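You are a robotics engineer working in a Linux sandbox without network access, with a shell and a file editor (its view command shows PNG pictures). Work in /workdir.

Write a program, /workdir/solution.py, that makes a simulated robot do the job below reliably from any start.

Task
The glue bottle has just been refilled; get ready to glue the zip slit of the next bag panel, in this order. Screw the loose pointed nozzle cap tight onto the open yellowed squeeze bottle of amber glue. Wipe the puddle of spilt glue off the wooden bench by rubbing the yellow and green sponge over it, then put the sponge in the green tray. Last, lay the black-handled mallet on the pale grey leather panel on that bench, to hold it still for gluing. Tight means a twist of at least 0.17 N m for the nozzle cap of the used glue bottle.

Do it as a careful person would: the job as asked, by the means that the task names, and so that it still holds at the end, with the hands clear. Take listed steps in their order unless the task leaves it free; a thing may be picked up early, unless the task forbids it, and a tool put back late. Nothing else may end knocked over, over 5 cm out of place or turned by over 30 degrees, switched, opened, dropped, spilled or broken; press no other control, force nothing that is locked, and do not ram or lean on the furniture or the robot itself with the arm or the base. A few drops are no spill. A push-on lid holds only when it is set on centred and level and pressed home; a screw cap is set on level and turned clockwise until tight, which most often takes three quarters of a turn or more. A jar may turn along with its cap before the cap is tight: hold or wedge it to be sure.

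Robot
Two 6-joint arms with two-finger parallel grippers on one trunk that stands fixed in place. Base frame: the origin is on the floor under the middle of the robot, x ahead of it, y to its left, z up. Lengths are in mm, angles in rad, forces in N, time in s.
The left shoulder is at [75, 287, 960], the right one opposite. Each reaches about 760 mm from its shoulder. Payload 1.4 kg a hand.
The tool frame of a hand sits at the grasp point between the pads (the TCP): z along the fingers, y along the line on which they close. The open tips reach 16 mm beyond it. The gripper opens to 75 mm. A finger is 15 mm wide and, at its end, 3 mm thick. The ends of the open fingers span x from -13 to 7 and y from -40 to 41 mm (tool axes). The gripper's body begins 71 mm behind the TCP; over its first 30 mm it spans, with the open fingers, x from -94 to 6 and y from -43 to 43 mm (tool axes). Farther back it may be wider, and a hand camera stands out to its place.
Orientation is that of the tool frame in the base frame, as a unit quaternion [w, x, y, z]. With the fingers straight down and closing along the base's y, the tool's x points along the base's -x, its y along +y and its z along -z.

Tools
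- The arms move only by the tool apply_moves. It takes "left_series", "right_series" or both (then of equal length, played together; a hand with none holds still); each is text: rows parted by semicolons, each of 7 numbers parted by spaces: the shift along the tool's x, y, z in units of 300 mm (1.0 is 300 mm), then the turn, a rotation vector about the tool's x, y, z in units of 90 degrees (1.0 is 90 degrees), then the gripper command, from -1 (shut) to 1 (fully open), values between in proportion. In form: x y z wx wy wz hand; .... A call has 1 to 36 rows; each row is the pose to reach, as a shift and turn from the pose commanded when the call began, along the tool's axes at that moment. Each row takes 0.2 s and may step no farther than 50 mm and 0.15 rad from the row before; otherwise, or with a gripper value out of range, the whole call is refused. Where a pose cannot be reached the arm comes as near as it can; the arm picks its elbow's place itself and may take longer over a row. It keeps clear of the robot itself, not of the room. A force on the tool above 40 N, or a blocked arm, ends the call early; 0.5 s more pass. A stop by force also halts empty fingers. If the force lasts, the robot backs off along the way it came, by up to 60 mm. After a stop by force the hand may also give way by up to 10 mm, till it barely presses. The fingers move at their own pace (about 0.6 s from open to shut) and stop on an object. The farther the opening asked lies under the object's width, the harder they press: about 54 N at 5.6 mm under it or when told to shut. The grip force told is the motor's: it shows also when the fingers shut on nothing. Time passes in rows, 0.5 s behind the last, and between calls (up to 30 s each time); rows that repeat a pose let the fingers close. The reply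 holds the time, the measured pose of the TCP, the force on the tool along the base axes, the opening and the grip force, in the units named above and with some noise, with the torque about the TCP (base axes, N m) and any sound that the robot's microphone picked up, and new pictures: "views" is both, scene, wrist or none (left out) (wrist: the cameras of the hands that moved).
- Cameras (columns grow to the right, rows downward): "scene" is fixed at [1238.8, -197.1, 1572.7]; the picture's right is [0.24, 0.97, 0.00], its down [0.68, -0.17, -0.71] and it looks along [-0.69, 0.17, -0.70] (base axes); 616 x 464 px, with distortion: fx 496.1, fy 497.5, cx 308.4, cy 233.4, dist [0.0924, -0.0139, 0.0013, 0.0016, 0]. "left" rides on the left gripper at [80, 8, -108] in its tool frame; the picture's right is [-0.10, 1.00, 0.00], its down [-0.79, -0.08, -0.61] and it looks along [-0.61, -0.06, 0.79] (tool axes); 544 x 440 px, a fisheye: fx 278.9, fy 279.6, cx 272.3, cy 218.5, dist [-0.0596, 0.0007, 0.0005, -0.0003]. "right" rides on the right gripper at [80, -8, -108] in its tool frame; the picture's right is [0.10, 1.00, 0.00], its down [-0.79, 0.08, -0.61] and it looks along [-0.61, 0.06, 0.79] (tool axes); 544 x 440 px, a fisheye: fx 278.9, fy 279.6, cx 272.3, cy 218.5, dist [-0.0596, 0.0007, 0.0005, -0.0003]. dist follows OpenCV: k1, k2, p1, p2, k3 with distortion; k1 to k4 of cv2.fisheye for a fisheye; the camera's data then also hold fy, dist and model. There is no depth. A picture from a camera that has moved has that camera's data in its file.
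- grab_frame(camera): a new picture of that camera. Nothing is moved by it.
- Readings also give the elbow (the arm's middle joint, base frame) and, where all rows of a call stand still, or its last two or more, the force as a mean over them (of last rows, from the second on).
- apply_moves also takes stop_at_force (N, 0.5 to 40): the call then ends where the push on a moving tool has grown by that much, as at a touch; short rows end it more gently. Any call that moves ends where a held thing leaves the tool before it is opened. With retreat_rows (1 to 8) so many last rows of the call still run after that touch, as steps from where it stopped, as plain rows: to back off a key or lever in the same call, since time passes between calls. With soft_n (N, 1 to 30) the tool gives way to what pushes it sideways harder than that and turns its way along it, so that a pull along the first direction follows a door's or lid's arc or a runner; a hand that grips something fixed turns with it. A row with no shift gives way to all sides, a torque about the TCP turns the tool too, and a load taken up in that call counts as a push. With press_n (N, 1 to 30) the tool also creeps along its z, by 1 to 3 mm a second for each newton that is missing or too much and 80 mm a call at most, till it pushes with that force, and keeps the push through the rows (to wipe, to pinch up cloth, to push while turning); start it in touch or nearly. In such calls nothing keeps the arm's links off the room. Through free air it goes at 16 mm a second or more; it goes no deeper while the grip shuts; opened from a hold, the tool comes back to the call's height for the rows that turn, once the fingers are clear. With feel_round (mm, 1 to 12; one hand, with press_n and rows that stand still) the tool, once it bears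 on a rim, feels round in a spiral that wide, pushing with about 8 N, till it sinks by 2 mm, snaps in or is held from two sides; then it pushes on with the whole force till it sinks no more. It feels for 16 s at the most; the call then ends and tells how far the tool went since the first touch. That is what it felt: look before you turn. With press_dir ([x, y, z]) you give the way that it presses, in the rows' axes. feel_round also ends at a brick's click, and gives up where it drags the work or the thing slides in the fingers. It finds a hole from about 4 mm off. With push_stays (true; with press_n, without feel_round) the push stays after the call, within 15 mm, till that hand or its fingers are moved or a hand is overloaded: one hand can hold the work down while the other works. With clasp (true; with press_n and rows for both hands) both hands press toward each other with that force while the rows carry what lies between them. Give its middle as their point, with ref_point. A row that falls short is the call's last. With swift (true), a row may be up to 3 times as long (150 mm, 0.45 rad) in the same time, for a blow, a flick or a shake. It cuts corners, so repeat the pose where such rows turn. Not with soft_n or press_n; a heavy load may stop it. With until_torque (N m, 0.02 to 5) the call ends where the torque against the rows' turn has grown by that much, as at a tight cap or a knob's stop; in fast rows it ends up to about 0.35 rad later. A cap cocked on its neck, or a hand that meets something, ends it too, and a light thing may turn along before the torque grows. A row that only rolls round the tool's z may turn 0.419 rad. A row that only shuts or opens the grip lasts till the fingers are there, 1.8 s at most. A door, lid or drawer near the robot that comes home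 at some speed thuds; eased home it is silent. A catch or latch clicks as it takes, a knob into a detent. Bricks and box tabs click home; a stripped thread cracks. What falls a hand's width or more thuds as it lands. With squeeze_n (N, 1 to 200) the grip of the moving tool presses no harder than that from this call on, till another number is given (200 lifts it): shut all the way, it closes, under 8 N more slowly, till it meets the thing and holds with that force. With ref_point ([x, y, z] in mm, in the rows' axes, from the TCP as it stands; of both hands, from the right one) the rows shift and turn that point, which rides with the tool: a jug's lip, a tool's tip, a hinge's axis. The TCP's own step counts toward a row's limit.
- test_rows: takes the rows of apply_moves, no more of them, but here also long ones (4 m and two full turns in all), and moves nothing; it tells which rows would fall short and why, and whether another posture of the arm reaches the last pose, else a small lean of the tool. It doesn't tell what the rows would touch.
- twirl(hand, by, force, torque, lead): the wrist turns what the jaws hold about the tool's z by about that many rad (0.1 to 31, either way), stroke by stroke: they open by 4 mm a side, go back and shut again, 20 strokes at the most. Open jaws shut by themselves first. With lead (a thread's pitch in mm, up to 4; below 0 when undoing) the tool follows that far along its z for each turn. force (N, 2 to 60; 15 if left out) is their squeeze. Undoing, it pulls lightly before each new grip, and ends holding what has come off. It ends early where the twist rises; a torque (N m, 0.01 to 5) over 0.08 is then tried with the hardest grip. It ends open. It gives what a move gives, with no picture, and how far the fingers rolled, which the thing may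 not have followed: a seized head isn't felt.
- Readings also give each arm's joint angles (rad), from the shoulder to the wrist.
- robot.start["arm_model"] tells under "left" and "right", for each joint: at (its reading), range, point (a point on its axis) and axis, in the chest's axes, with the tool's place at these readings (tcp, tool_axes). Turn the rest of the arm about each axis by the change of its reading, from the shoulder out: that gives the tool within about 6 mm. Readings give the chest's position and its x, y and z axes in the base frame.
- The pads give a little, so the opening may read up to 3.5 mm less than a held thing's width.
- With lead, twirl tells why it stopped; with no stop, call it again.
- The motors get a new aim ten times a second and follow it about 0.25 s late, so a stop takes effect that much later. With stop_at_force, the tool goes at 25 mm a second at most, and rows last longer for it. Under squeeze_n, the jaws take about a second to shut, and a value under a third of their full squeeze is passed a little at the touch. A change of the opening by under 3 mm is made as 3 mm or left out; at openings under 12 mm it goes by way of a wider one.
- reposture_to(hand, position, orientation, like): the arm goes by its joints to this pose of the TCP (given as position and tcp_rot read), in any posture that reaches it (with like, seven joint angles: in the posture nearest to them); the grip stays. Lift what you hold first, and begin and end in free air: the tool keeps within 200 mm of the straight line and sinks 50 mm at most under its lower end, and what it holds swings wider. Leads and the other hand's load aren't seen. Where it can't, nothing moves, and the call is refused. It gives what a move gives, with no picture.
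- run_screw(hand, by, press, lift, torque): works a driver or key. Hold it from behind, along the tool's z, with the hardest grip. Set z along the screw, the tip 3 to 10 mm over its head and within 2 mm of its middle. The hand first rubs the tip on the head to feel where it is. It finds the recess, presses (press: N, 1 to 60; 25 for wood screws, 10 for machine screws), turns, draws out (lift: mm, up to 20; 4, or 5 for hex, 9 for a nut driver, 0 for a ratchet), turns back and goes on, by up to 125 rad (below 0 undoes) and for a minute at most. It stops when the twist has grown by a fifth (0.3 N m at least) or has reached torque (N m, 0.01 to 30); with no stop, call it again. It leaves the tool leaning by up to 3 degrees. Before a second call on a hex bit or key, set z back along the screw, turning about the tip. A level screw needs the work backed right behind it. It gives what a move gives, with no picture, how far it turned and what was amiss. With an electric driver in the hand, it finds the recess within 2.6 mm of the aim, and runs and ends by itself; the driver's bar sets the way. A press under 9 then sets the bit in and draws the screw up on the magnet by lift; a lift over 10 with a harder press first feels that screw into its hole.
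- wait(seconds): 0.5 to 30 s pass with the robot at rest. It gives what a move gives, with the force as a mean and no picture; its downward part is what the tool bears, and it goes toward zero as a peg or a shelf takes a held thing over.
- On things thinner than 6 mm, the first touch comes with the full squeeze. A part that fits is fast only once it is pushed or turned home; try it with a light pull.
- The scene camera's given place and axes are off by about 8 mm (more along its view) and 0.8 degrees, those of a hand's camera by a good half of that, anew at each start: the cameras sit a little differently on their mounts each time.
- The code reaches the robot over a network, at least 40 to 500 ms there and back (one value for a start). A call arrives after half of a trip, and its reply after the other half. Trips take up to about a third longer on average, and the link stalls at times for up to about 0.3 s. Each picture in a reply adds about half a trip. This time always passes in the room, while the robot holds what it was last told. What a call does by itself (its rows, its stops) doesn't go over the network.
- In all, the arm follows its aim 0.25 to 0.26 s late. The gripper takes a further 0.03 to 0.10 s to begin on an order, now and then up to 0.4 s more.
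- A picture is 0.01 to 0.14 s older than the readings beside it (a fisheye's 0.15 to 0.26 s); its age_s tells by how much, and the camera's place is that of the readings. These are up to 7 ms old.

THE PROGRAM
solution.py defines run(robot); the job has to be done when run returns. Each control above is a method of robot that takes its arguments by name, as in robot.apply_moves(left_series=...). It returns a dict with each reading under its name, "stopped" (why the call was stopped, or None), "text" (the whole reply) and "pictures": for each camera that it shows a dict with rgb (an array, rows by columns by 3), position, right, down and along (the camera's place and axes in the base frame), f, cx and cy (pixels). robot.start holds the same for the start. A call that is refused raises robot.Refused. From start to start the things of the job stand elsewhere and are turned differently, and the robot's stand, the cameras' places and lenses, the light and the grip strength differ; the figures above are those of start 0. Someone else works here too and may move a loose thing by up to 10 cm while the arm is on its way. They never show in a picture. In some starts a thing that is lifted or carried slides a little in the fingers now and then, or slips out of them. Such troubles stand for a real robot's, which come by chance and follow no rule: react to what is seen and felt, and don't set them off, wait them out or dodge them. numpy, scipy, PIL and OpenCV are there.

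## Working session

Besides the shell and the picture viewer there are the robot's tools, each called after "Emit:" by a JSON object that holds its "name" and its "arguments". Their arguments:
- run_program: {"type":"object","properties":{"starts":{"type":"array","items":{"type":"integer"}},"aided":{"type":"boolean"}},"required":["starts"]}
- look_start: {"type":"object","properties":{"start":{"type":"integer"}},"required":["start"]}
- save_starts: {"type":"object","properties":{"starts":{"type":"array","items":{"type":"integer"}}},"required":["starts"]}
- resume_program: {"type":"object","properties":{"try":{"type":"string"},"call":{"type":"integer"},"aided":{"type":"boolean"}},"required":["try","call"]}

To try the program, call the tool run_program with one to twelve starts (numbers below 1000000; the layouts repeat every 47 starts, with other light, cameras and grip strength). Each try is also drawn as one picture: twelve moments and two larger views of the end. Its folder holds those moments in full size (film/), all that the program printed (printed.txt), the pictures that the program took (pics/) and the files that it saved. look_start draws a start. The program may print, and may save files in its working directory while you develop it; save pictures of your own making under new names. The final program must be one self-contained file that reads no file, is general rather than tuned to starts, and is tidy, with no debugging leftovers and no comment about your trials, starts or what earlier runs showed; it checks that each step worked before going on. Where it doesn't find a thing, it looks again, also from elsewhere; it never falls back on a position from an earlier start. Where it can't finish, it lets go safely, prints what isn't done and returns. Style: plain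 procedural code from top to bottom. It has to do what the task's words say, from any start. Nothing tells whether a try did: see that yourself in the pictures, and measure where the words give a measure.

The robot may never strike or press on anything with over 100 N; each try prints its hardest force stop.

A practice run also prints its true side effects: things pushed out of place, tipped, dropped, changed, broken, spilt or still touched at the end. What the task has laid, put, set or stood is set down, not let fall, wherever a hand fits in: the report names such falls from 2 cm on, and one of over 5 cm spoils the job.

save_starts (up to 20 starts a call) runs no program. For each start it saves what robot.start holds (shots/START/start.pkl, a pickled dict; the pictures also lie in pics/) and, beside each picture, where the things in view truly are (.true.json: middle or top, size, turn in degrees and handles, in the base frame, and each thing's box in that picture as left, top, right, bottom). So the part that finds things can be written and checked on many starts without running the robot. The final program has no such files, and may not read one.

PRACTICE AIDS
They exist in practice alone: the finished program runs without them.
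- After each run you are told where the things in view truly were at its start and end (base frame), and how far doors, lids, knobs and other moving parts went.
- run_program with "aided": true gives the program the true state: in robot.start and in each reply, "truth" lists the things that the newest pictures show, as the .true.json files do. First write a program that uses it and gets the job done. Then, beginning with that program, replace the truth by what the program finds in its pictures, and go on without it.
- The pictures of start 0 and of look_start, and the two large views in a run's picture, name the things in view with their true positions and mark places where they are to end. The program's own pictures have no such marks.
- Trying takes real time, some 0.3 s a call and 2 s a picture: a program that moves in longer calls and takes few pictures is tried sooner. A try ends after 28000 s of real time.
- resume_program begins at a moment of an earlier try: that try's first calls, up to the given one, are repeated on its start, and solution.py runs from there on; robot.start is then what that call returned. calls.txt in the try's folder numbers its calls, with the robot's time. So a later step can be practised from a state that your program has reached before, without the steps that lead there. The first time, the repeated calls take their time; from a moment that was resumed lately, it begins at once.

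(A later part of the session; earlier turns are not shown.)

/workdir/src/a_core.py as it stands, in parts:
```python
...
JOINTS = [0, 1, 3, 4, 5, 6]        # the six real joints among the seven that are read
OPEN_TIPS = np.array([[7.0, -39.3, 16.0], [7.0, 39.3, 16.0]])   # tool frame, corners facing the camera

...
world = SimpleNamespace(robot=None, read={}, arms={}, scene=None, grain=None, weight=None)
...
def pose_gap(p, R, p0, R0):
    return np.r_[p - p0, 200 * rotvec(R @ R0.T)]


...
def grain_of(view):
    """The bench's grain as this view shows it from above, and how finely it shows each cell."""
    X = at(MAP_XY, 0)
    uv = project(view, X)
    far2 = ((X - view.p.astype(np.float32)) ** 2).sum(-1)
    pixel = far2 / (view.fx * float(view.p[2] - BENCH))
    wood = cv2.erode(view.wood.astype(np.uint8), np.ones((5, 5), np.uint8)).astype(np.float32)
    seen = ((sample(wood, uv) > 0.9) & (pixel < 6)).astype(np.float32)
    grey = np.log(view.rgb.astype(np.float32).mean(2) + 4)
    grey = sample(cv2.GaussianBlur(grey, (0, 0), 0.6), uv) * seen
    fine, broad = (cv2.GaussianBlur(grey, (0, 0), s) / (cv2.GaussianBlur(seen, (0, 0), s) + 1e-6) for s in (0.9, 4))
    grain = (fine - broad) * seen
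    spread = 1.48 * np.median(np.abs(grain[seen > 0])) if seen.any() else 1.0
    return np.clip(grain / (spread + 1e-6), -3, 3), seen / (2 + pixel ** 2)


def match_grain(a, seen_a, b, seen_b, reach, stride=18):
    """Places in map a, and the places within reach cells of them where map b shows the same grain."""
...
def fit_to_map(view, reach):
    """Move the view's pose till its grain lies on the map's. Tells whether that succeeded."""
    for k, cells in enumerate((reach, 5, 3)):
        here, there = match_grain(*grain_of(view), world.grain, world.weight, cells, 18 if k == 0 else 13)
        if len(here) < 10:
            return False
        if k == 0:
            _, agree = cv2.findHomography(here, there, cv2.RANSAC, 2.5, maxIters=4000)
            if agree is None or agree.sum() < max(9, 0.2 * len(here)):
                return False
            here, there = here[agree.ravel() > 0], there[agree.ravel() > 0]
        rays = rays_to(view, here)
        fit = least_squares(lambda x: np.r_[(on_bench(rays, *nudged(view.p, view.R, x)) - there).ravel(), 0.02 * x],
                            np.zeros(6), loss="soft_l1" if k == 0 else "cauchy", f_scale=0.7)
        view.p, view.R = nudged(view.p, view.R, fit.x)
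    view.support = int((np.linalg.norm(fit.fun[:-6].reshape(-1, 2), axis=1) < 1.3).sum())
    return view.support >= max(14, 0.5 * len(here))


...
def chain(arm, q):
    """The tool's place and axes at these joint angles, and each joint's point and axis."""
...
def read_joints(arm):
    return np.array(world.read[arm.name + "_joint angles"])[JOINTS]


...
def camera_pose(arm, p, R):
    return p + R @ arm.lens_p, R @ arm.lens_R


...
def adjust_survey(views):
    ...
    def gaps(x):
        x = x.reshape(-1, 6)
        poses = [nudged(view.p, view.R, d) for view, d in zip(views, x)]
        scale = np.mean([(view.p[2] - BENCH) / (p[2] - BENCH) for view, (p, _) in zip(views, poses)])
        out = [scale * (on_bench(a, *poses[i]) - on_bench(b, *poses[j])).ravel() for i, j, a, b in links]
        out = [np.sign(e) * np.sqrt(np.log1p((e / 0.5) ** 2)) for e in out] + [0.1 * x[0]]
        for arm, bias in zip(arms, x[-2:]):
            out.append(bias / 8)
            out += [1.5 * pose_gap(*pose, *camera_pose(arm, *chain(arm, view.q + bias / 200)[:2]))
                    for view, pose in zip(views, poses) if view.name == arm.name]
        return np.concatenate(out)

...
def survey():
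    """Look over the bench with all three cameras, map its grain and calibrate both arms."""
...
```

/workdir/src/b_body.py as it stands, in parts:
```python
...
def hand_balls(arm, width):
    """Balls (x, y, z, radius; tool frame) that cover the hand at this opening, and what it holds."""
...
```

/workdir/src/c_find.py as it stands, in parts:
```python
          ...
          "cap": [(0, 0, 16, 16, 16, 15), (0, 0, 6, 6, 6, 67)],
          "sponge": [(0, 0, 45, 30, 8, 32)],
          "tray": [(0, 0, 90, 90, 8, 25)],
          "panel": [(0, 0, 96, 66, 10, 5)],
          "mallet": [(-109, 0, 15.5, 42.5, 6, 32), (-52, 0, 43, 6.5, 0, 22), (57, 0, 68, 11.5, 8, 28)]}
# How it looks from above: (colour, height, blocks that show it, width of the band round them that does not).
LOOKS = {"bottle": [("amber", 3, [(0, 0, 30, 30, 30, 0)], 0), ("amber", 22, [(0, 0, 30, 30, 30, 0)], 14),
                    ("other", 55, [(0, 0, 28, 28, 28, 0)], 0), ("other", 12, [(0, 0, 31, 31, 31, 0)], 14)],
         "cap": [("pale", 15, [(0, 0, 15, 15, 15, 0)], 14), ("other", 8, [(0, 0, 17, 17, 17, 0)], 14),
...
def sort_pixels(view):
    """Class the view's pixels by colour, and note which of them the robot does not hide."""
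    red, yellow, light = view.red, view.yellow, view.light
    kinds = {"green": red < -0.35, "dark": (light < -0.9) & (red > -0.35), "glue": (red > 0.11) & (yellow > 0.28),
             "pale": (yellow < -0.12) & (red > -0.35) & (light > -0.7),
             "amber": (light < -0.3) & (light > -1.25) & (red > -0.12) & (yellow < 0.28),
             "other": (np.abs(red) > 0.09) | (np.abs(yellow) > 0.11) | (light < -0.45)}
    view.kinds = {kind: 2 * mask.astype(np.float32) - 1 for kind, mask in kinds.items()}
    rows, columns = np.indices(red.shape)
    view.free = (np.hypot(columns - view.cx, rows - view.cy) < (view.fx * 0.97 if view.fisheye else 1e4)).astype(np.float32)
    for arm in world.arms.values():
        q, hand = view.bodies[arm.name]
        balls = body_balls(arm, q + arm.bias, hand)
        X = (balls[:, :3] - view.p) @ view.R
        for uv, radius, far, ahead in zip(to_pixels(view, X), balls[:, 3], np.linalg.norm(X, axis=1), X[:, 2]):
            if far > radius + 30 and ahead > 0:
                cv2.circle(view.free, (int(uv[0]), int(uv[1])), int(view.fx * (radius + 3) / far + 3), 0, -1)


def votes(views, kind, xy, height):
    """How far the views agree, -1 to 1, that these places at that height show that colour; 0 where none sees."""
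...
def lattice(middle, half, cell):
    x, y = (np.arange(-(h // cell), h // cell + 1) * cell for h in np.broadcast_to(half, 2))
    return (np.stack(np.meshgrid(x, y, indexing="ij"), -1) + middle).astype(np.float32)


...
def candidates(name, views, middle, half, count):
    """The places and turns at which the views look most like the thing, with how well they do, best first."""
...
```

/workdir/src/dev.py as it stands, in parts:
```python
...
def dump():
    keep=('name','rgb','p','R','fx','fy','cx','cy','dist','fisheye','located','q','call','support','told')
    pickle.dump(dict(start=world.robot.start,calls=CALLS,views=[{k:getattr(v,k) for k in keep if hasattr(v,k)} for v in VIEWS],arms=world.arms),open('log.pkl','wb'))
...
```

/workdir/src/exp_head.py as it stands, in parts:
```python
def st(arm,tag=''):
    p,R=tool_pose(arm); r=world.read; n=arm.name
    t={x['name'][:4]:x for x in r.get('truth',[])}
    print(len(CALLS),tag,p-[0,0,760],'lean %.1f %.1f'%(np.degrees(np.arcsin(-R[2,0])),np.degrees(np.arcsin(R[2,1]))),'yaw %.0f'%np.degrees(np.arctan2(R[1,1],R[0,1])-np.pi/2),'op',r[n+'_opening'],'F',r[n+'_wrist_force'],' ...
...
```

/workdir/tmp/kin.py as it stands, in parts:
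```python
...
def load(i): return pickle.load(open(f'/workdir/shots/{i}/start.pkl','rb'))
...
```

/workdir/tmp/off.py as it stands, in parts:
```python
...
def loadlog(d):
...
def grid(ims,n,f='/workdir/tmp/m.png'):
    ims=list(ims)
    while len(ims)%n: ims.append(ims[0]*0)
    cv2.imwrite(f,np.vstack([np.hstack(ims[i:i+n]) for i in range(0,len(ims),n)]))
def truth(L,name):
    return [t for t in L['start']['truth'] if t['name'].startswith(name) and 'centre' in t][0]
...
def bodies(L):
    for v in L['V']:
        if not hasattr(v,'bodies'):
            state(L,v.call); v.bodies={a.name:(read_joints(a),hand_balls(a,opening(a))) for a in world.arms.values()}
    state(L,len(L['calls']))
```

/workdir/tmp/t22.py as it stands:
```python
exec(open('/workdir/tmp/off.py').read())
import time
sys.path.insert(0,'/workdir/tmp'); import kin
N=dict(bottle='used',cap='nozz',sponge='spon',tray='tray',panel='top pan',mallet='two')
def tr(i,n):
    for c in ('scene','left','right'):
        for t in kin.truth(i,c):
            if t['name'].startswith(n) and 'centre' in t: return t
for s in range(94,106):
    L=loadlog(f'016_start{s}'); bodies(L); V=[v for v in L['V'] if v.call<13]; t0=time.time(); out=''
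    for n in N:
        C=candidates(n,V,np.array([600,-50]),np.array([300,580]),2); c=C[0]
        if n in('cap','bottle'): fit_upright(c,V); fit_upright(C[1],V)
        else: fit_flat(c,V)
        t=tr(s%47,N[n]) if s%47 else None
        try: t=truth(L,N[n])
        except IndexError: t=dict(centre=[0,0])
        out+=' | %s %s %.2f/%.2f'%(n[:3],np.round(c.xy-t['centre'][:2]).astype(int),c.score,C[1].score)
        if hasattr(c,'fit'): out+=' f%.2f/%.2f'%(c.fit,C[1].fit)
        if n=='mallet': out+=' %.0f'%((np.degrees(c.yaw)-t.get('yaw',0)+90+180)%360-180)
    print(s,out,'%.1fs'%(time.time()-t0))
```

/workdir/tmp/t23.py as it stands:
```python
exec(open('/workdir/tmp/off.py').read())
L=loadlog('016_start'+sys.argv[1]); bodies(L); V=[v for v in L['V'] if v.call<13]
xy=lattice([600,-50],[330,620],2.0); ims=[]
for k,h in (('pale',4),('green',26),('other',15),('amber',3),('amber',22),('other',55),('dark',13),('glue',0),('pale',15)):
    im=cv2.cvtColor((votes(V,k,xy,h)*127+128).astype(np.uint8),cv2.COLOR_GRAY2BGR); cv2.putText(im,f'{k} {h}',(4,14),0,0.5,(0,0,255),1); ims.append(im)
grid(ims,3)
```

View /workdir/tmp/m.png

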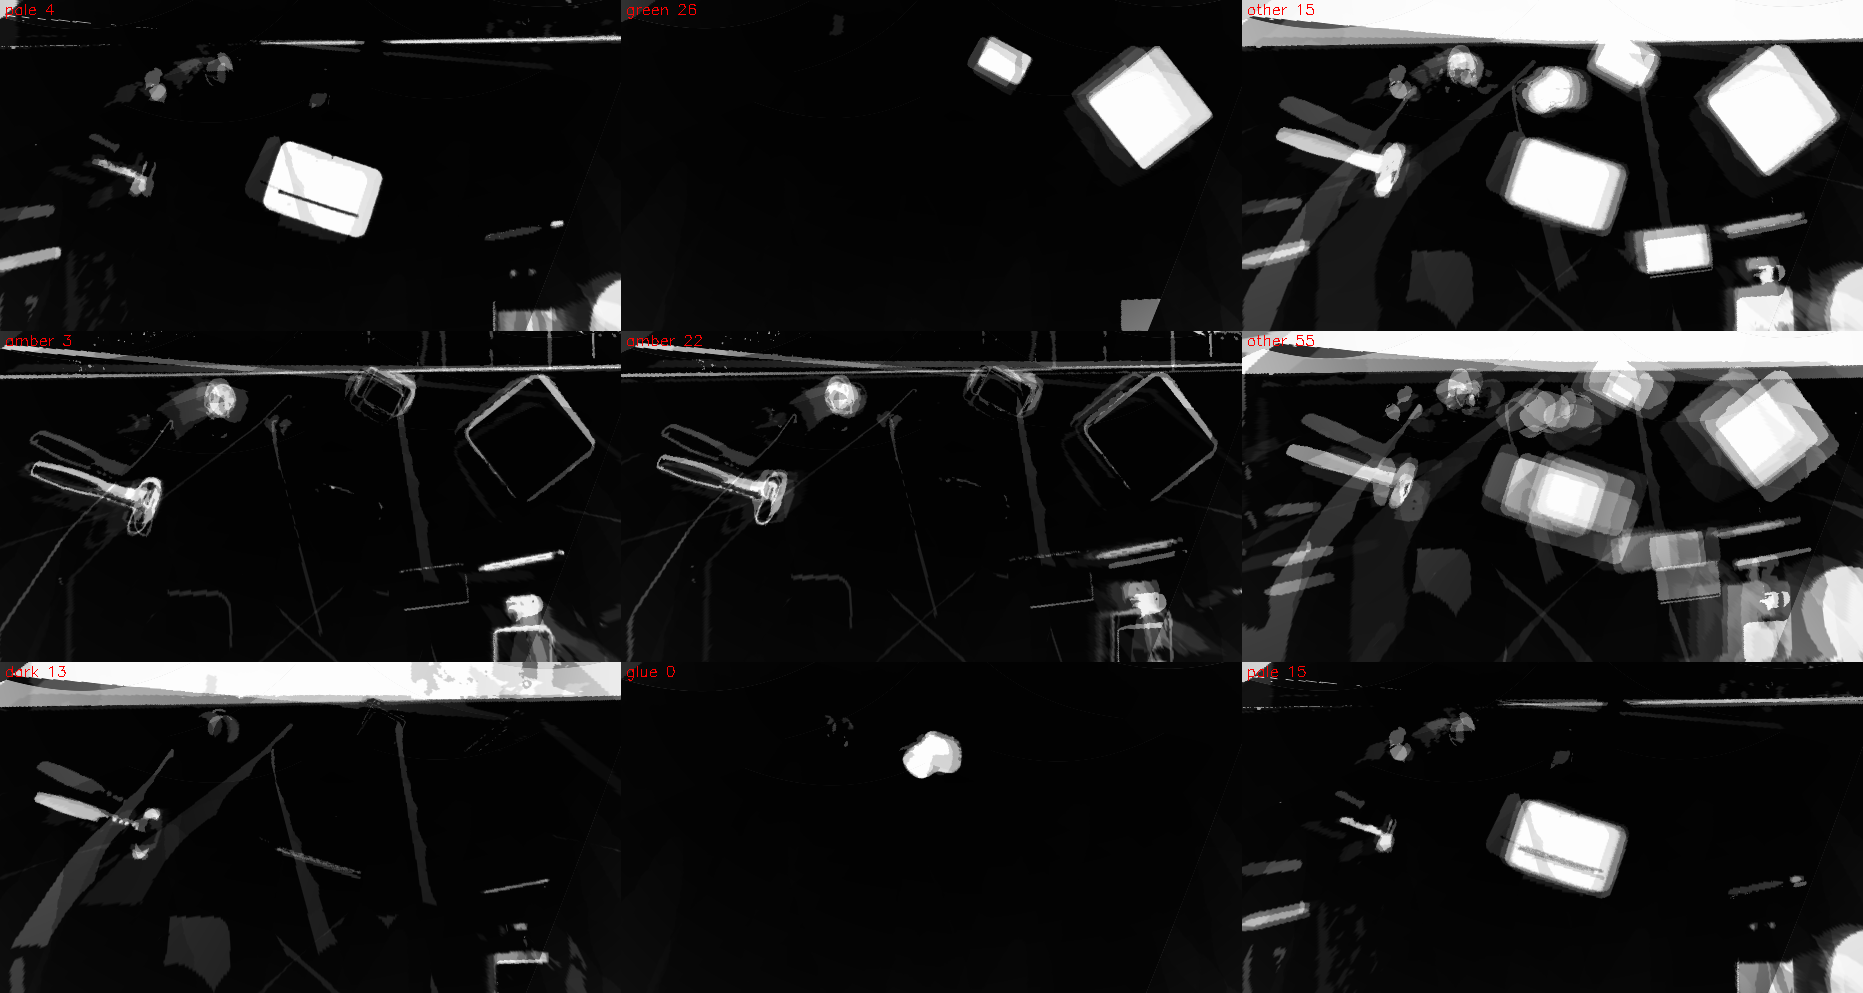

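```bash
cd /workdir; sed -i "s/V=\[v for v in L\['V'\] if v.call<13\]/V=[v for v in L['V'] if v.call<13 and (v.located or v.name=='scene')]/" tmp/t22.py tmp/t23.py; python tmp/t22.py; python tmp/t23.py 102
```

```text
94  | bot [8 2] 0.41/0.33 f0.72/0.42 | cap [9 2] 0.81/0.48 f0.69/0.47 | spo [8 2] 0.85/0.43 | tra [511 355] 0.79/0.53 | pan [10 13] 0.51/0.50 | mal [8 1] 0.55/0.42 2 3.5s
95  | bot [387 619] 0.44/0.38 f0.51/0.70 | cap [-2  2] 0.77/0.53 f0.72/0.45 | spo [-6  4] 0.83/0.41 | tra [-9  5] 0.79/0.54 | pan [-10  -4] 0.51/0.50 | mal [0 6] 0.64/0.47 1 3.4s
96  | bot [4 2] 0.52/0.40 f0.77/0.50 | cap [4 1] 0.80/0.49 f0.72/0.58 | spo [-1  5] 0.84/0.43 | tra [-5  5] 0.75/0.51 | pan [-23 -30] 0.51/0.50 | mal [6 4] 0.44/0.36 3 3.3s
97  | bot [1 2] 0.36/0.30 f0.74/0.42 | cap [2 2] 0.73/0.54 f0.68/0.46 | spo [-2  3] 0.82/0.42 | tra [-6  5] 0.78/0.53 | pan [ 1 16] 0.51/0.50 | mal [0 3] 0.53/0.41 2 3.0s
98  | bot [ 5 12] 0.47/0.31 f0.74/0.40 | cap [ 9 14] 0.74/0.47 f0.70/0.39 | spo [-5 16] 0.84/0.41 | tra [510 398] 0.76/0.52 | pan [-16  12] 0.53/0.50 | mal [ 7 18] 0.49/0.37 3 3.1s
99  | bot [-125 -430] 0.39/0.38 f0.41/0.45 | cap [11 15] 0.83/0.55 f0.70/0.50 | spo [-8 16] 0.86/0.44 | tra [577 345] 0.79/0.52 | pan [-18  18] 0.51/0.50 | mal [ 9 24] 0.55/0.41 3 3.0s
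100  | bot [10 -4] 0.50/0.37 f0.74/0.47 | cap [ 8 -6] 0.76/0.49 f0.71/0.34 | spo [12 -3] 0.80/0.45 | tra [13 -3] 0.78/0.52 | pan [  0 -46] 0.50/0.50 | mal [11 -9] 0.51/0.40 -3 3.3s
101  | bot [ 2 -2] 0.36/0.35 f0.69/0.47 | cap [ 2 -3] 0.85/0.52 f0.70/0.51 | spo [3 0] 0.84/0.46 | tra [2 1] 0.75/0.54 | pan [ 5 10] 0.50/0.50 | mal [ 3 -2] 0.61/0.48 0 3.3s
102  | bot [8 3] 0.38/0.37 f0.71/0.46 | cap [10  3] 0.65/0.58 f0.69/0.50 | spo [2 5] 0.80/0.43 | tra [486 389] 0.84/0.56 | pan [ 0 -2] 0.51/0.50 | mal [16  5] 0.57/0.45 -1 3.5s
103  | bot [13 -4] 0.41/0.34 f0.74/0.43 | cap [11 -6] 0.79/0.45 f0.71/0.43 | spo [15 -1] 0.79/0.42 | tra [16 -1] 0.77/0.53 | pan [ 17 -50] 0.50/0.50 | mal [14 -9] 0.52/0.42 -0 3.5s
104  | bot [312 627] 0.41/0.26 f0.51/0.53 | cap [ 0 -2] 0.73/0.50 f0.71/0.59 | spo [ 4 -2] 0.83/0.43 | tra [481 399] 0.77/0.50 | pan [-14  -9] 0.51/0.50 | mal [ 4 -2] 0.54/0.36 1 2.9s
105  | bot [ 9 16] 0.39/0.32 f0.71/0.43 | cap [18 14] 0.80/0.53 f0.66/0.46 | spo [-2 18] 0.82/0.43 | tra [-16  22] 0.74/0.51 | pan [-16 -12] 0.50/0.50 | mal [24 22] 0.60/0.45 2 2.9s
```

View /workdir/tmp/m.png

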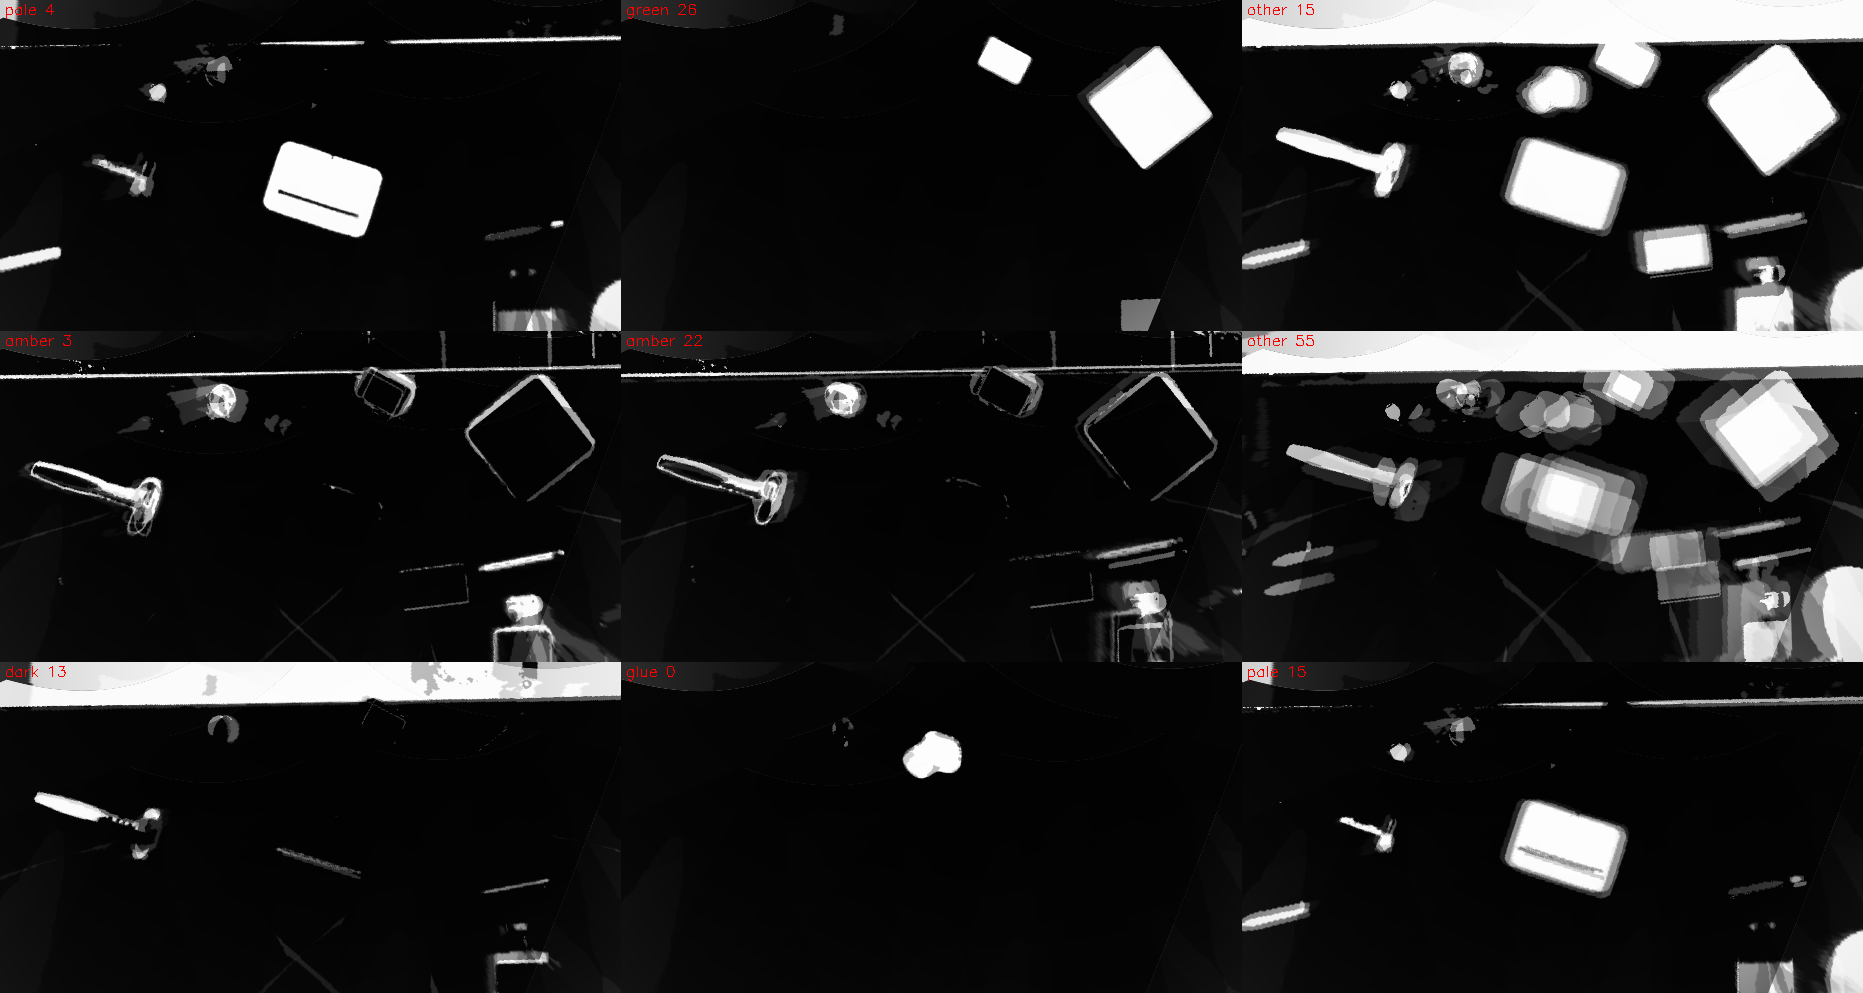

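```bash
cd /workdir; cat > tmp/t24.py <<'E'
exec(open('/workdir/tmp/off.py').read())
for s in range(94,106):
    L=loadlog(f'016_start{s}'); bodies(L); V=[v for v in L['V'] if v.call<13 and (v.located or v.name=='scene')]
    xy=lattice([600,-50],[330,620],2.0); out=[]
    for k,h,rank in (('pale',4,0),('green',24,0),('green',28,1),('glue',0,0)):
        m=(votes(V,k,xy,h)>0.2)&(xy[...,1]<480+100*(k=='green')); n,lab,st,c=cv2.connectedComponentsWithStats(m.astype(np.uint8)); i=1+np.argsort(-st[1:,4])[rank]
        r=cv2.minAreaRect(xy[lab==i]); out.append(np.round([*r[0],*sorted(r[1]),r[2]]).astype(int))
    b=candidates('bottle',V,np.array(truth(L,'used')['centre'][:2]),25,1)[0]
    print(s,*out,truth(L,'top')['centre'],'bottle-puddle %.0f'%(np.linalg.norm(xy[lab==i]-b.xy,axis=1).min()-32))
E
python tmp/t24.py
```

```text
94 [701  18 144 214  71] [510 355 180 185  22] [468 118  62  93  45] [515   3  90 107  41] [700.0, 14.0, 763.0] bottle-puddle 57
95 [588  22 144 214  72] [500 333 181 183  20] [432 149  63  93  63] [392  -1  88 116  10] [600.0, 14.0, 763.0] bottle-puddle 104
96 [694  22 146 216  71] [554 406 181 187  20] [534 208  62  94  80] [508   4  93 110  41] [700.0, 14.0, 763.0] bottle-puddle 141
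97 [642 -28 144 214  72] [507 333 181 185  76] [449 111  63  93  76] [455 -45  93 110  42] [650.0, -36.0, 763.0] bottle-puddle 106
98 [692 -15 144 214  72] [508 396 181 187  42] [599 161  63  92  76] [498 -40  88 115  11] [700.0, -36.0, 763.0] bottle-puddle 84
99 [640  41 144 214  73] [575 345 180 186   9] [408 161  63  93   4] [446  13  88 117  13] [650.0, 14.0, 763.0] bottle-puddle 22
100 [704  10 145 215  70] [561 319 181 188   8] [481 140  64  95  63] [509  -7  88 116  10] [700.0, 14.0, 763.0] bottle-puddle 21
101 [646  15 144 215  71] [575 388 182 188  71] [472 206  62  93  45] [450  -5  87 117   9] [650.0, 14.0, 763.0] bottle-puddle 119
102 [648 -25 145 215  72] [485 388 181 184  38] [390  96  63  94  62] [462 -43  92 110  45] [650.0, -36.0, 763.0] bottle-puddle 101
103 [658  11 145 215  70] [499 345 182 183  37] [410 143  64  93  16] [462  -7  87 118   9] [650.0, 14.0, 763.0] bottle-puddle 70
104 [695  13 145 214  71] [480 396 186 186  84] [481 212  64  93  68] [500  -5  87 117   9] [700.0, 14.0, 763.0] bottle-puddle 137
105 [647  42 145 215  73] [536 425 184 188   9] [477 168  64  93  78] [451  12  88 118  13] [650.0, 14.0, 763.0] bottle-puddle 15
```

```bash
cd /workdir; python - <<'E'
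s=open('src/c_find.py').read()
s=s.replace('[(0, 0, 45, 30, 8, 32)]','[(0, 0, 46, 31, 8, 32)]').replace('[(0, 0, 90, 90, 8, 25)]','[(0, 0, 91, 91, 8, 25)]').replace('[(0, 0, 96, 66, 10, 5)]','[(0, 0, 107, 72, 14, 5)]')
s=s.replace('''"amber": (light < -0.3) & (light > -1.25) & (red > -0.12) & (yellow < 0.28),''','''"amber": (light + yellow.clip(None, 0) < -0.16) & (light > -1.25) & (red > -0.12) & (yellow < 0.25),''')
s=s.replace('''[("amber", 3, [(0, 0, 30, 30, 30, 0)], 0), ("amber", 22, [(0, 0, 30, 30, 30, 0)], 14),
                    ("other", 55, [(0, 0, 28, 28, 28, 0)], 0), ("other", 12, [(0, 0, 31, 31, 31, 0)], 14)]''','''[("amber", height, [(0, 0, 30, 30, 30, 0)], 14) for height in (3, 25, 50, 75)]''')
open('src/c_find.py','w').write(s)
E
python tmp/t22.py | cut -c1-220
```

```text
94  | bot [8 2] 0.40/0.29 f0.72/0.42 | cap [9 2] 0.81/0.48 f0.69/0.47 | spo [8 2] 0.90/0.43 | tra [511 355] 0.82/0.53 | pan [1 4] 0.88/0.58 | mal [8 1] 0.55/0.42 2 3.8s
95  | bot [-3  3] 0.41/0.31 f0.70/0.21 | cap [-2  2] 0.77/0.53 f0.72/0.45 | spo [-6  4] 0.86/0.43 | tra [-10   4] 0.82/0.55 | pan [-12   8] 0.90/0.58 | mal [0 6] 0.64/0.47 1 3.6s
96  | bot [4 2] 0.44/0.30 f0.77/0.41 | cap [4 1] 0.80/0.49 f0.72/0.58 | spo [-1  5] 0.87/0.44 | tra [-7  4] 0.79/0.52 | pan [-6  8] 0.86/0.59 | mal [6 4] 0.44/0.36 3 3.8s
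97  | bot [1 2] 0.45/0.27 f0.74/0.29 | cap [2 2] 0.73/0.54 f0.68/0.46 | spo [-2  3] 0.90/0.43 | tra [-6  4] 0.82/0.54 | pan [-8  7] 0.87/0.60 | mal [0 3] 0.53/0.41 2 3.4s
98  | bot [ 5 12] 0.41/0.27 f0.74/0.40 | cap [ 9 14] 0.74/0.47 f0.70/0.39 | spo [-5 16] 0.88/0.42 | tra [510 398] 0.80/0.52 | pan [-8 21] 0.90/0.59 | mal [ 7 18] 0.49/0.37 3 3.8s
99  | bot [ 3 16] 0.43/0.29 f0.74/0.36 | cap [11 15] 0.83/0.55 f0.70/0.50 | spo [-8 16] 0.86/0.44 | tra [576 345] 0.83/0.52 | pan [-9 27] 0.88/0.58 | mal [ 9 24] 0.55/0.41 3 3.7s
100  | bot [10 -4] 0.42/0.30 f0.74/0.43 | cap [ 8 -6] 0.76/0.49 f0.71/0.34 | spo [12 -3] 0.84/0.44 | tra [12 -3] 0.81/0.53 | pan [ 4 -4] 0.87/0.57 | mal [11 -9] 0.51/0.40 -3 3.7s
101  | bot [ 2 -2] 0.42/0.29 f0.70/0.47 | cap [ 2 -3] 0.85/0.52 f0.70/0.51 | spo [3 0] 0.90/0.45 | tra [1 0] 0.79/0.55 | pan [-4  1] 0.87/0.60 | mal [ 3 -2] 0.61/0.48 0 3.6s
102  | bot [8 3] 0.39/0.30 f0.71/0.46 | cap [10  3] 0.65/0.58 f0.69/0.50 | spo [2 4] 0.83/0.43 | tra [485 389] 0.86/0.56 | pan [-2 11] 0.89/0.58 | mal [16  5] 0.57/0.45 -1 3.7s
103  | bot [13 -5] 0.41/0.26 f0.74/0.24 | cap [11 -6] 0.79/0.45 f0.71/0.43 | spo [15 -1] 0.83/0.42 | tra [16 -1] 0.80/0.54 | pan [ 8 -3] 0.86/0.58 | mal [14 -9] 0.52/0.42 -0 3.7s
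104  | bot [ 1 -2] 0.40/0.27 f0.73/0.51 | cap [ 0 -2] 0.73/0.50 f0.71/0.59 | spo [ 4 -2] 0.87/0.43 | tra [481 398] 0.80/0.51 | pan [-5 -1] 0.88/0.58 | mal [ 4 -2] 0.54/0.36 1 3.7s
105  | bot [ 9 16] 0.36/0.26 f0.71/0.42 | cap [18 14] 0.80/0.53 f0.66/0.46 | spo [-2 18] 0.88/0.43 | tra [-17  21] 0.78/0.52 | pan [-3 28] 0.87/0.57 | mal [24 22] 0.60/0.45 2 3.7s
```

```bash
cd /workdir; cat > tmp/t25.py <<'E'
exec(open('/workdir/tmp/off.py').read())
import time,copy
class Replay:
    def __init__(s,L): s.start=L['start']; s.c=list(L['calls'])
    def __getattr__(s,n): return lambda **k: s.c.pop(0)[2]
_adj=adjust_survey
def adjust_survey(v): pass
_loc=locate
def locate(v,w=False):
    t=time.time(); r=_loc(v,w); out.append('%s%s%d:%.1f'%(v.name[0],'W' if w else '',r,time.time()-t)); return r
D={}
for s in range(94,106):
    L=pickle.load(open(f'/workdir/runs/016_start{s}/log.pkl','rb')); world.robot=Replay(L); out=[]
    V=survey(); print(s,*out,[np.degrees(a.bias).round(1) for a in world.arms.values()],flush=True)
    D[s]=(V,world.arms,world.grain,world.weight)
pickle.dump(D,open('/tmp/pre.pkl','wb'))
E
python tmp/t25.py
```

```text
94 l1:0.6 l1:0.6 l1:0.4 r1:0.5 r1:0.6 r1:0.6 [array([-1.2, -2.6,  3.1, -2. , -0.6, -0.2]), array([-0.8, -3.3,  3.7, -2.5, -0.6, -0.3])]
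95 l0:0.2 l1:0.4 l1:0.5 r1:0.7 r1:0.7 r1:0.7 l1:0.7 [array([-2.4,  3.2, -4.6,  3.7,  1.5, -1.1]), array([ 1.9,  0.5, -1.2,  1.1,  0. ,  2.7])]
96 l1:0.5 l1:0.6 l1:0.5 r0:0.5 r0:0.2 r0:0.2 r0:0.5 rW1:0.4 r1:0.6 r0:0.2 rW1:0.5 [array([ 2.6, -0.7, -0.7,  1.6,  0.3,  0.6]), array([-4.6,  2.8, -6.8,  4. ,  0.4, -5.9])]
97 l0:0.2 l0:0.2 l0:0.4 r1:0.6 r1:0.7 r0:0.2 l0:0.2 lW1:0.5 l1:0.6 l1:0.5 r0:0.2 rW1:0.6 [array([ 2.4, -6.3,  5.9,  2.2,  0.6,  1.3]), array([-5.6, -2.6,  2.1, -0.1, -1.1, -7.8])]
98 l0:0.5 l0:0.5 l1:0.4 r0:0.6 r1:0.7 r1:0.6 l0:0.6 lW0:10.7 l0:0.6 lW0:11.4 r1:0.6 l0:0.6 l0:0.6 l0:0.6 lW1:2.4 l0:0.6 lW1:1.6 [array([-0.9,  0.1, -1.1,  3.6,  0.3, -2.2]), array([ 1.2, -4.5,  3.5, -0.6, -0.9,  3.5])]
99 l0:0.2 l0:0.2 l0:0.1 r0:0.2 r0:0.6 r1:0.5 l0:0.2 lW0:4.6 l0:0.2 lW0:4.3 l0:0.3 lW1:2.2 r0:0.2 rW1:0.5 r0:0.3 rW1:0.6 l0:0.2 l0:0.2 l0:0.2 lW1:0.5 l1:0.6 [array([-5.6, -2.5,  2.4,  3.9, -2.3, -8. ]), array([ 4.6, -4. ,  3.4, -0.3,  1.8,  2.1])]
100 l1:0.5 l1:0.5 l1:0.4 r1:0.5 r1:0.7 r1:0.6 [array([-1.7, -3.7,  4.2, -3.7,  1.8, -1.6]), array([ 3.1, -3.7,  6.1, -3.5,  1.6,  3.4])]
101 l1:0.6 l1:0.6 l1:0.5 r1:0.6 r1:0.6 r1:0.6 [array([ 0. ,  2. , -3.8,  1.5,  0.7,  1.3]), array([ 0.3,  3. , -5.1,  2.3,  0.7, -2.7])]
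102 l1:0.6 l1:0.6 l1:0.5 r0:0.2 r1:0.8 r1:0.7 r1:0.7 [array([ 1.9,  5. , -6.5,  2.8,  0.4,  2.7]), array([-0.8,  2.8, -5.4,  1.2,  1.5, -5.4])]
103 l1:0.6 l1:0.6 l1:0.5 r1:0.6 r1:0.8 r1:0.7 [array([-1.5, -7.4,  7.5, -3.5,  0.3, -0.3]), array([-1. , -3.2,  3.9, -2.9, -1.1, -5.4])]
104 l1:0.5 l1:0.6 l1:0.4 r1:0.6 r1:0.8 r1:0.6 [array([ 1.4,  0.4, -1. ,  0.2,  0.7,  6.1]), array([-1.3,  2.4, -3.1,  0.8, -2.6, -2.3])]
105 l0:0.2 l0:0.2 l1:0.4 r0:0.2 r0:0.2 r1:0.4 l1:0.6 l1:0.6 r1:0.6 r1:0.6 [array([-1.4, -1.3,  2.3,  2.2, -0.2,  0.3]), array([ 3. , -7. , 10.6, -8. ,  1.4, -3.1])]
```

```bash
cd /workdir; cat > tmp/t26.py <<'E'
exec(open('/workdir/tmp/off.py').read())
D=pickle.load(open('/tmp/pre.pkl','rb'))
ims=[]
for s in (98,99,94):
    V,world.arms,world.grain,world.weight=D[s]
    adjust_survey(V); G=[grain_of(v) for v in V]
    print(s,[v.name for v in V])
    for i in range(7):
        row=[]
        for j in range(7):
            a,b=match_grain(*G[i],*G[j],3,13); e=np.linalg.norm(a-b,axis=1); row.append('%3d/%3d'%((e<1.3).sum(),len(e)))
        print('  ',V[i].name[0],*row)
    for k in (0,1,3,5):
        ims.append(cv2.resize(cv2.cvtColor(np.clip(G[k][0][100:330,400:710]*40+128,0,255).astype(np.uint8),cv2.COLOR_GRAY2BGR),None,fx=1.5,fy=1.5))
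grid(ims,4)
E
python tmp/t26.py
```

```text
98 ['scene', 'left', 'right', 'right', 'right', 'left', 'left']
   s 1095/1095 208/283 637/686 520/586 480/568 300/450 344/494
   l 211/293 406/406  50/ 88  54/ 87 104/167 143/247 183/290
   r 614/687  51/ 88 849/849 420/516 414/499 146/245 196/291
   r 519/594  51/ 88 414/502 684/684 320/383 101/170  90/136
   r 467/568 104/164 405/473 319/389 618/618 203/269 192/263
   l 304/457 151/257 141/230 104/167 192/274 584/584 224/381
   l 335/484 182/292 195/288  88/143 183/268 228/382 671/671
99 ['scene', 'right', 'left', 'right', 'right', 'left', 'left']
   s 1032/1032 391/439 109/180 438/497 558/620 337/491 341/469
   r 391/432 716/716  40/ 66 321/345 414/462 162/212  81/116
   l 104/180  36/ 53 367/367  34/ 48  21/ 25 110/185 118/225
   r 406/464 296/328  42/ 57 526/526 406/451 175/204 159/204
   r 554/614 416/473  29/ 36 431/492 849/849 216/285 257/312
   l 334/496 162/220 123/206 184/215 209/277 618/618 267/403
   l 315/459  87/121 125/240 185/216 246/301 274/409 665/665
94 ['scene', 'left', 'left', 'left', 'right', 'right', 'right']
   s 1197/1197 467/585 551/638 289/357 386/482 591/682 414/475
   l 463/574 631/631 311/421 218/278 229/309 215/322 203/267
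   l 537/638 339/448 707/707 278/344 124/195 191/301  49/ 92
   l 286/356 220/277 264/325 415/415  98/120  61/ 82  68/ 94
   r 378/480 235/303 118/181  99/121 552/552 296/416 277/332
   r 587/674 223/326 193/297  60/ 82 296/437 838/838 308/437
   r 422/481 200/258  50/ 83  69/ 95 276/337 315/434 656/656
```

View /workdir/tmp/m.png

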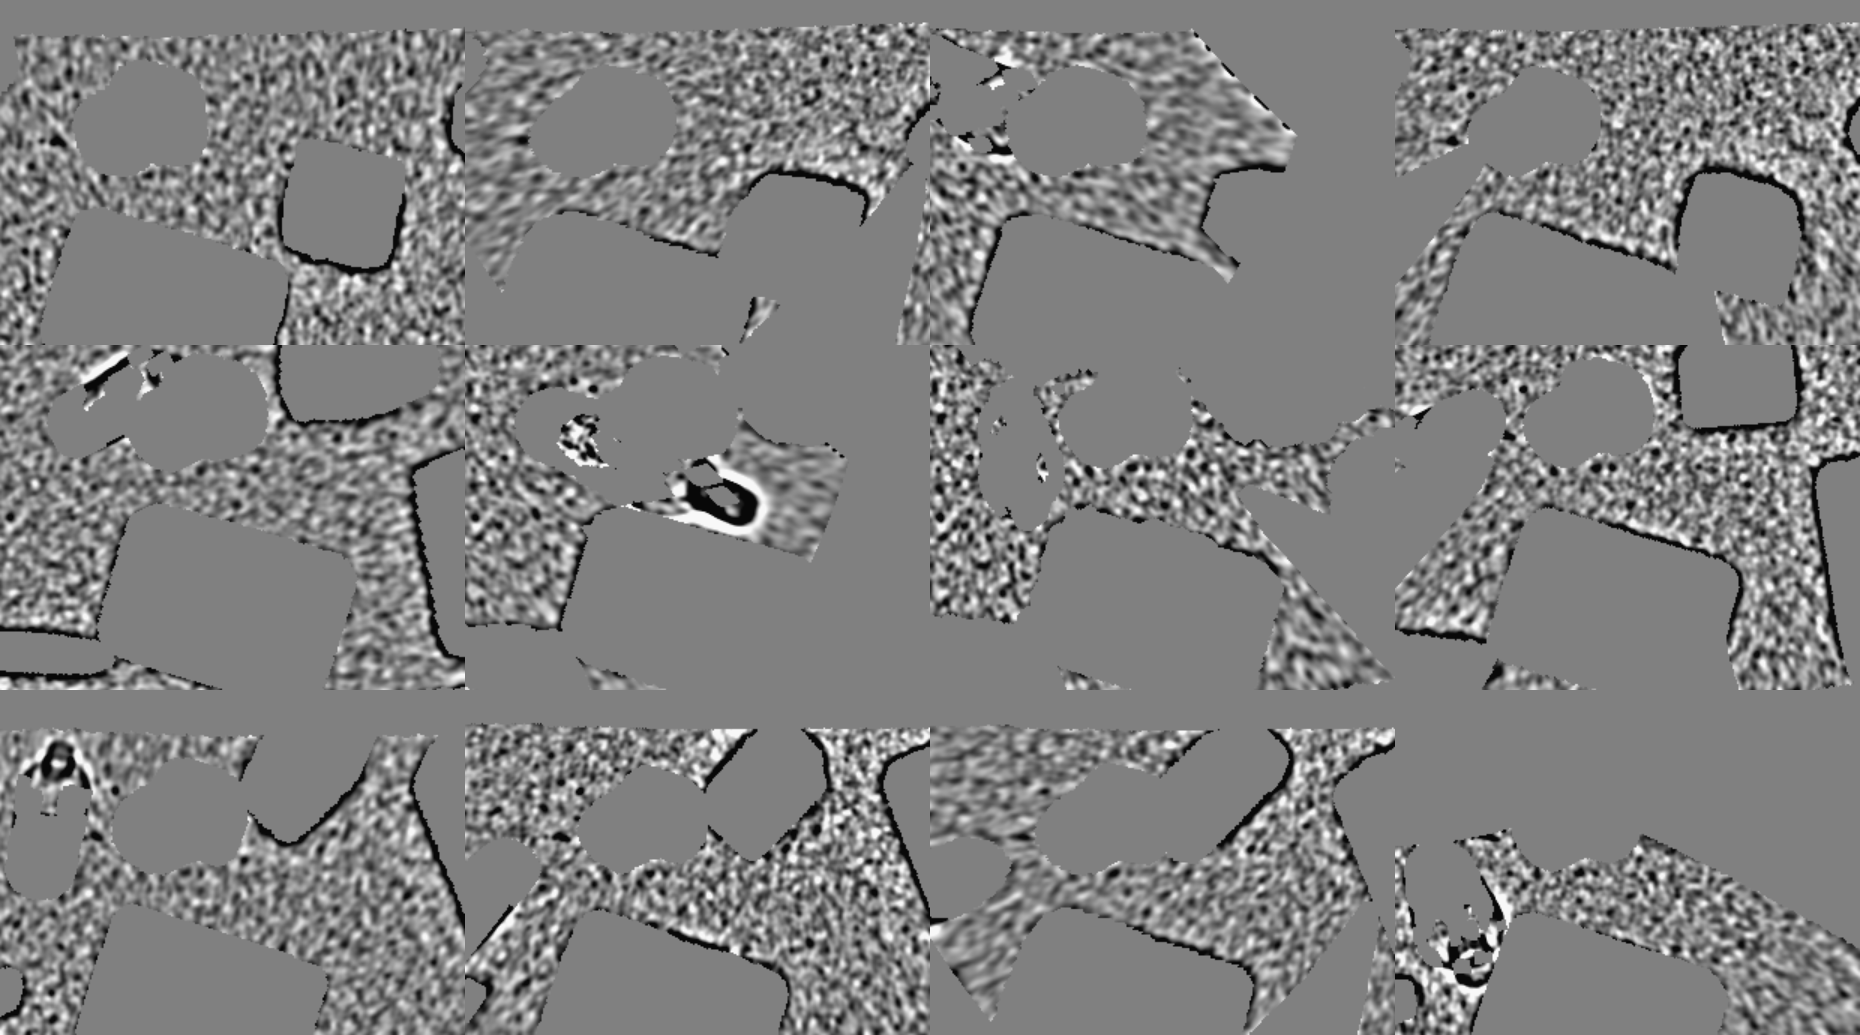

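```bash
cd /workdir; python - <<'E'
s=open('src/a_core.py').read()
s=s.replace('''    return np.clip(grain / (spread + 1e-6), -3, 3), seen / (2 + pixel ** 2)
''','''    grain = np.clip(grain / (spread + 1e-6), -3, 3)
    seen *= cv2.dilate(cv2.GaussianBlur(np.abs(grain), (0, 0), 1.5), np.ones((5, 5), np.uint8)) < 1.9   # no shadow rims
    return grain * seen, seen / (2 + pixel ** 2)
''').replace("return view.support >= max(14, 0.5 * len(here))","return view.support >= max(16, 0.4 * len(here))")
s=s.replace("+ [0.1 * x[0]]","+ [x[0] * SCENE_TRUST]").replace("OPEN_TIPS =","SCENE_TRUST=0.1; ARM_TRUST=1.5\nOPEN_TIPS =").replace("[1.5 * pose_gap(*pose","[ARM_TRUST * pose_gap(*pose")
open('src/a_core.py','w').write(s)
E
python tmp/t25.py | cut -d'[' -f1
cat > tmp/t27.py <<'E'
exec(open('/workdir/tmp/off.py').read())
import copy
D=pickle.load(open('/tmp/pre.pkl','rb'))
for SCENE_TRUST,ARM_TRUST in ((0.1,1.5),(np.array([.12,.12,.12,.4,.4,.4]),1.5),(np.array([.12,.12,.12,.4,.4,.4]),0.6),(np.array([.25,.25,.25,.8,.8,.8]),0.6)):
    print(SCENE_TRUST,ARM_TRUST)
    for s in (94,98,99,100,103,105):
        V,world.arms,world.grain,world.weight=copy.deepcopy(D[s]); p0,R0=V[0].p,V[0].R
        L=pickle.load(open(f'/workdir/runs/016_start{s}/log.pkl','rb'))
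        adjust_survey(V)
        res=[pose_gap(v.p,v.R,*camera_pose(world.arms[v.name],*chain(world.arms[v.name],v.q+world.arms[v.name].bias)[:2])) for v in V[1:]]
        world.read.update(L['start'])
        for v in V: v.bodies={a.name:(read_joints(a) if v.name!=a.name else v.q,hand_balls(a,75)) for a in world.arms.values()}
        e=[]
        for n,k in (('cap','nozz'),('sponge','spon'),('mallet','two')):
            c=candidates(n,V,np.array(truth(L,k)['centre'][:2]),40,1)[0]; e.append(c.xy-truth(L,k)['centre'][:2])
        print('  ',s,pose_gap(V[0].p,V[0].R,p0,R0).round(0),np.sqrt(np.mean(np.square(res),0)).round(1),*e)
E
python tmp/t27.py
```

```text
94 l1:0.5 l1:0.6 l1:0.4 r1:0.5 r1:0.6 r1:0.5 
95 l0:0.2 l0:0.3 l1:0.3 r1:0.6 r1:0.6 r1:0.7 l1:0.6 l1:0.5 
96 l1:0.5 l1:0.5 l1:0.4 r1:0.4 r1:0.5 r0:0.2 r0:0.2 rW1:0.4 
97 l0:0.4 l0:0.4 l0:0.1 r1:0.5 r1:0.6 r0:0.2 l1:0.5 l0:0.2 lW1:0.7 l1:0.4 r0:0.2 rW1:0.5 
98 l1:0.5 l1:0.5 l1:0.4 r1:0.5 r1:0.6 r1:0.6 
99 l0:0.2 l0:0.2 l0:0.3 r0:0.2 r1:0.5 r1:0.6 l0:0.2 lW1:2.6 l1:0.5 l1:0.3 r0:0.2 rW1:0.4 
100 l1:0.4 l1:0.4 l1:0.3 r1:0.5 r1:0.6 r1:0.5 
101 l1:0.5 l1:0.5 l1:0.4 r1:0.6 r1:0.6 r1:0.5 
102 l1:0.5 l1:0.5 l1:0.4 r0:0.2 r0:0.2 r1:0.6 r1:0.6 r1:0.7 
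103 l1:0.5 l1:0.5 l1:0.4 r1:0.5 r1:0.6 r1:0.5 
104 l1:0.5 l1:0.5 l1:0.4 r1:0.5 r1:0.7 r1:0.6 
105 l0:0.2 l0:0.2 l1:0.4 r0:0.2 r0:0.2 r1:0.3 l1:0.5 l1:0.5 r1:0.5 r1:0.5 
0.1 1.5
   94 [11. -5.  0.  1. -1. -0.] [0.7 0.2 0.4 1.1 0.5 0.4] [8. 2.] [8. 0.] [8. 4.]
   98 [-5. 26. -2.  3. -1.  6.] [0.8 0.3 0.4 0.8 0.5 0.5] [ 8. 14.] [-4. 16.] [ 4. 16.]
   99 [ 26.  21. -10.  -3.  -2.   8.] [0.5 0.4 0.4 1.2 0.9 0.4] [10. 16.] [-8. 16.] [ 8. 24.]
   100 [13. -4.  4. -1. -1. -0.] [0.6 0.4 0.7 0.7 0.5 0.6] [ 8. -2.] [8. 0.] [12. -4.]
   103 [ 15. -15.  10.  -2.  -2.  -4.] [0.4 0.5 1.  0.8 0.6 0.4] [10. -6.] [16.  0.] [16. -8.]
   105 [23. 59. 13. -2. -2. 10.] [0.8 0.5 0.4 0.7 0.5 0.6] [18. 14.] [ 0. 16.] [20. 20.]
[0.12 0.12 0.12 0.4  0.4  0.4 ] 1.5
   94 [11. -5. -0.  1. -1. -0.] [0.7 0.2 0.4 1.1 0.5 0.4] [8. 2.] [8. 0.] [8. 4.]
   98 [-4. 24. -2.  3. -1.  6.] [0.9 0.5 0.3 0.8 0.5 0.5] [ 8. 12.] [-4. 12.] [ 4. 16.]
   99 [25. 19. -9. -3. -2.  7.] [0.5 0.5 0.4 1.2 0.9 0.4] [10. 16.] [-8. 16.] [ 8. 24.]
   100 [12. -4.  4. -1. -1. -0.] [0.6 0.4 0.7 0.7 0.5 0.6] [ 8. -2.] [8. 0.] [12. -4.]
   103 [ 14. -14.   9.  -2.  -2.  -4.] [0.5 0.5 1.  0.8 0.6 0.4] [10. -4.] [16.  0.] [16. -8.]
   105 [21. 54. 12. -2. -2. 10.] [0.9 0.8 0.4 0.7 0.5 0.6] [16. 14.] [ 0. 16.] [20. 16.]
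[0.12 0.12 0.12 0.4  0.4  0.4 ] 0.6
   94 [ 8. -4. -2.  1. -1. -0.] [0.8 0.3 0.5 1.1 0.5 0.5] [6. 4.] [8. 0.] [8. 0.]
   98 [-3. 14. -1.  3. -1.  4.] [1.1 1.2 0.4 0.8 0.6 0.5] [6. 8.] [0. 8.] [ 4. 12.]
   99 [ 16.  12. -10.  -3.  -2.   5.] [0.9 1.5 0.5 1.2 1.  0.4] [ 6. 12.] [-8. 12.] [ 4. 16.]
   100 [ 9. -4.  2. -1. -1.  0.] [0.7 0.7 0.7 0.7 0.6 0.6] [8. 0.] [8. 0.] [12.  0.]
   103 [ 6. -6.  4. -2. -2. -2.] [0.8 0.9 1.1 0.8 0.8 0.4] [10.  0.] [12.  0.] [ 8. -4.]
   105 [11. 31.  7. -2. -2.  6.] [1.9 2.4 0.7 0.8 0.8 0.6] [8. 8.] [0. 8.] [12. 12.]
[0.25 0.25 0.25 0.8  0.8  0.8 ] 0.6
   94 [ 5. -2. -4.  1. -1. -0.] [0.8 0.3 0.6 1.  0.6 0.5] [6. 4.] [4. 0.] [4. 4.]
   98 [-1.  4. -1.  3. -1.  2.] [1.3 1.9 0.5 0.8 0.6 0.5] [4. 4.] [0. 4.] [4. 8.]
   99 [ 9.  3. -8. -3. -2.  2.] [1.4 2.6 0.8 1.2 1.1 0.4] [2. 6.] [-4.  8.] [0. 8.]
   100 [ 5. -3.  2. -1. -1.  1.] [0.8 0.9 0.7 0.7 0.6 0.6] [6. 2.] [4. 4.] [12.  0.]
   103 [ 2. -1.  1. -1. -2. -2.] [1.  1.2 1.2 0.8 0.8 0.4] [8. 2.] [8. 0.] [8. 0.]
   105 [ 4. 11.  3. -2. -2.  3.] [2.7 3.9 1.  0.9 1.  0.6] [2. 4.] [0. 0.] [0. 8.]
```

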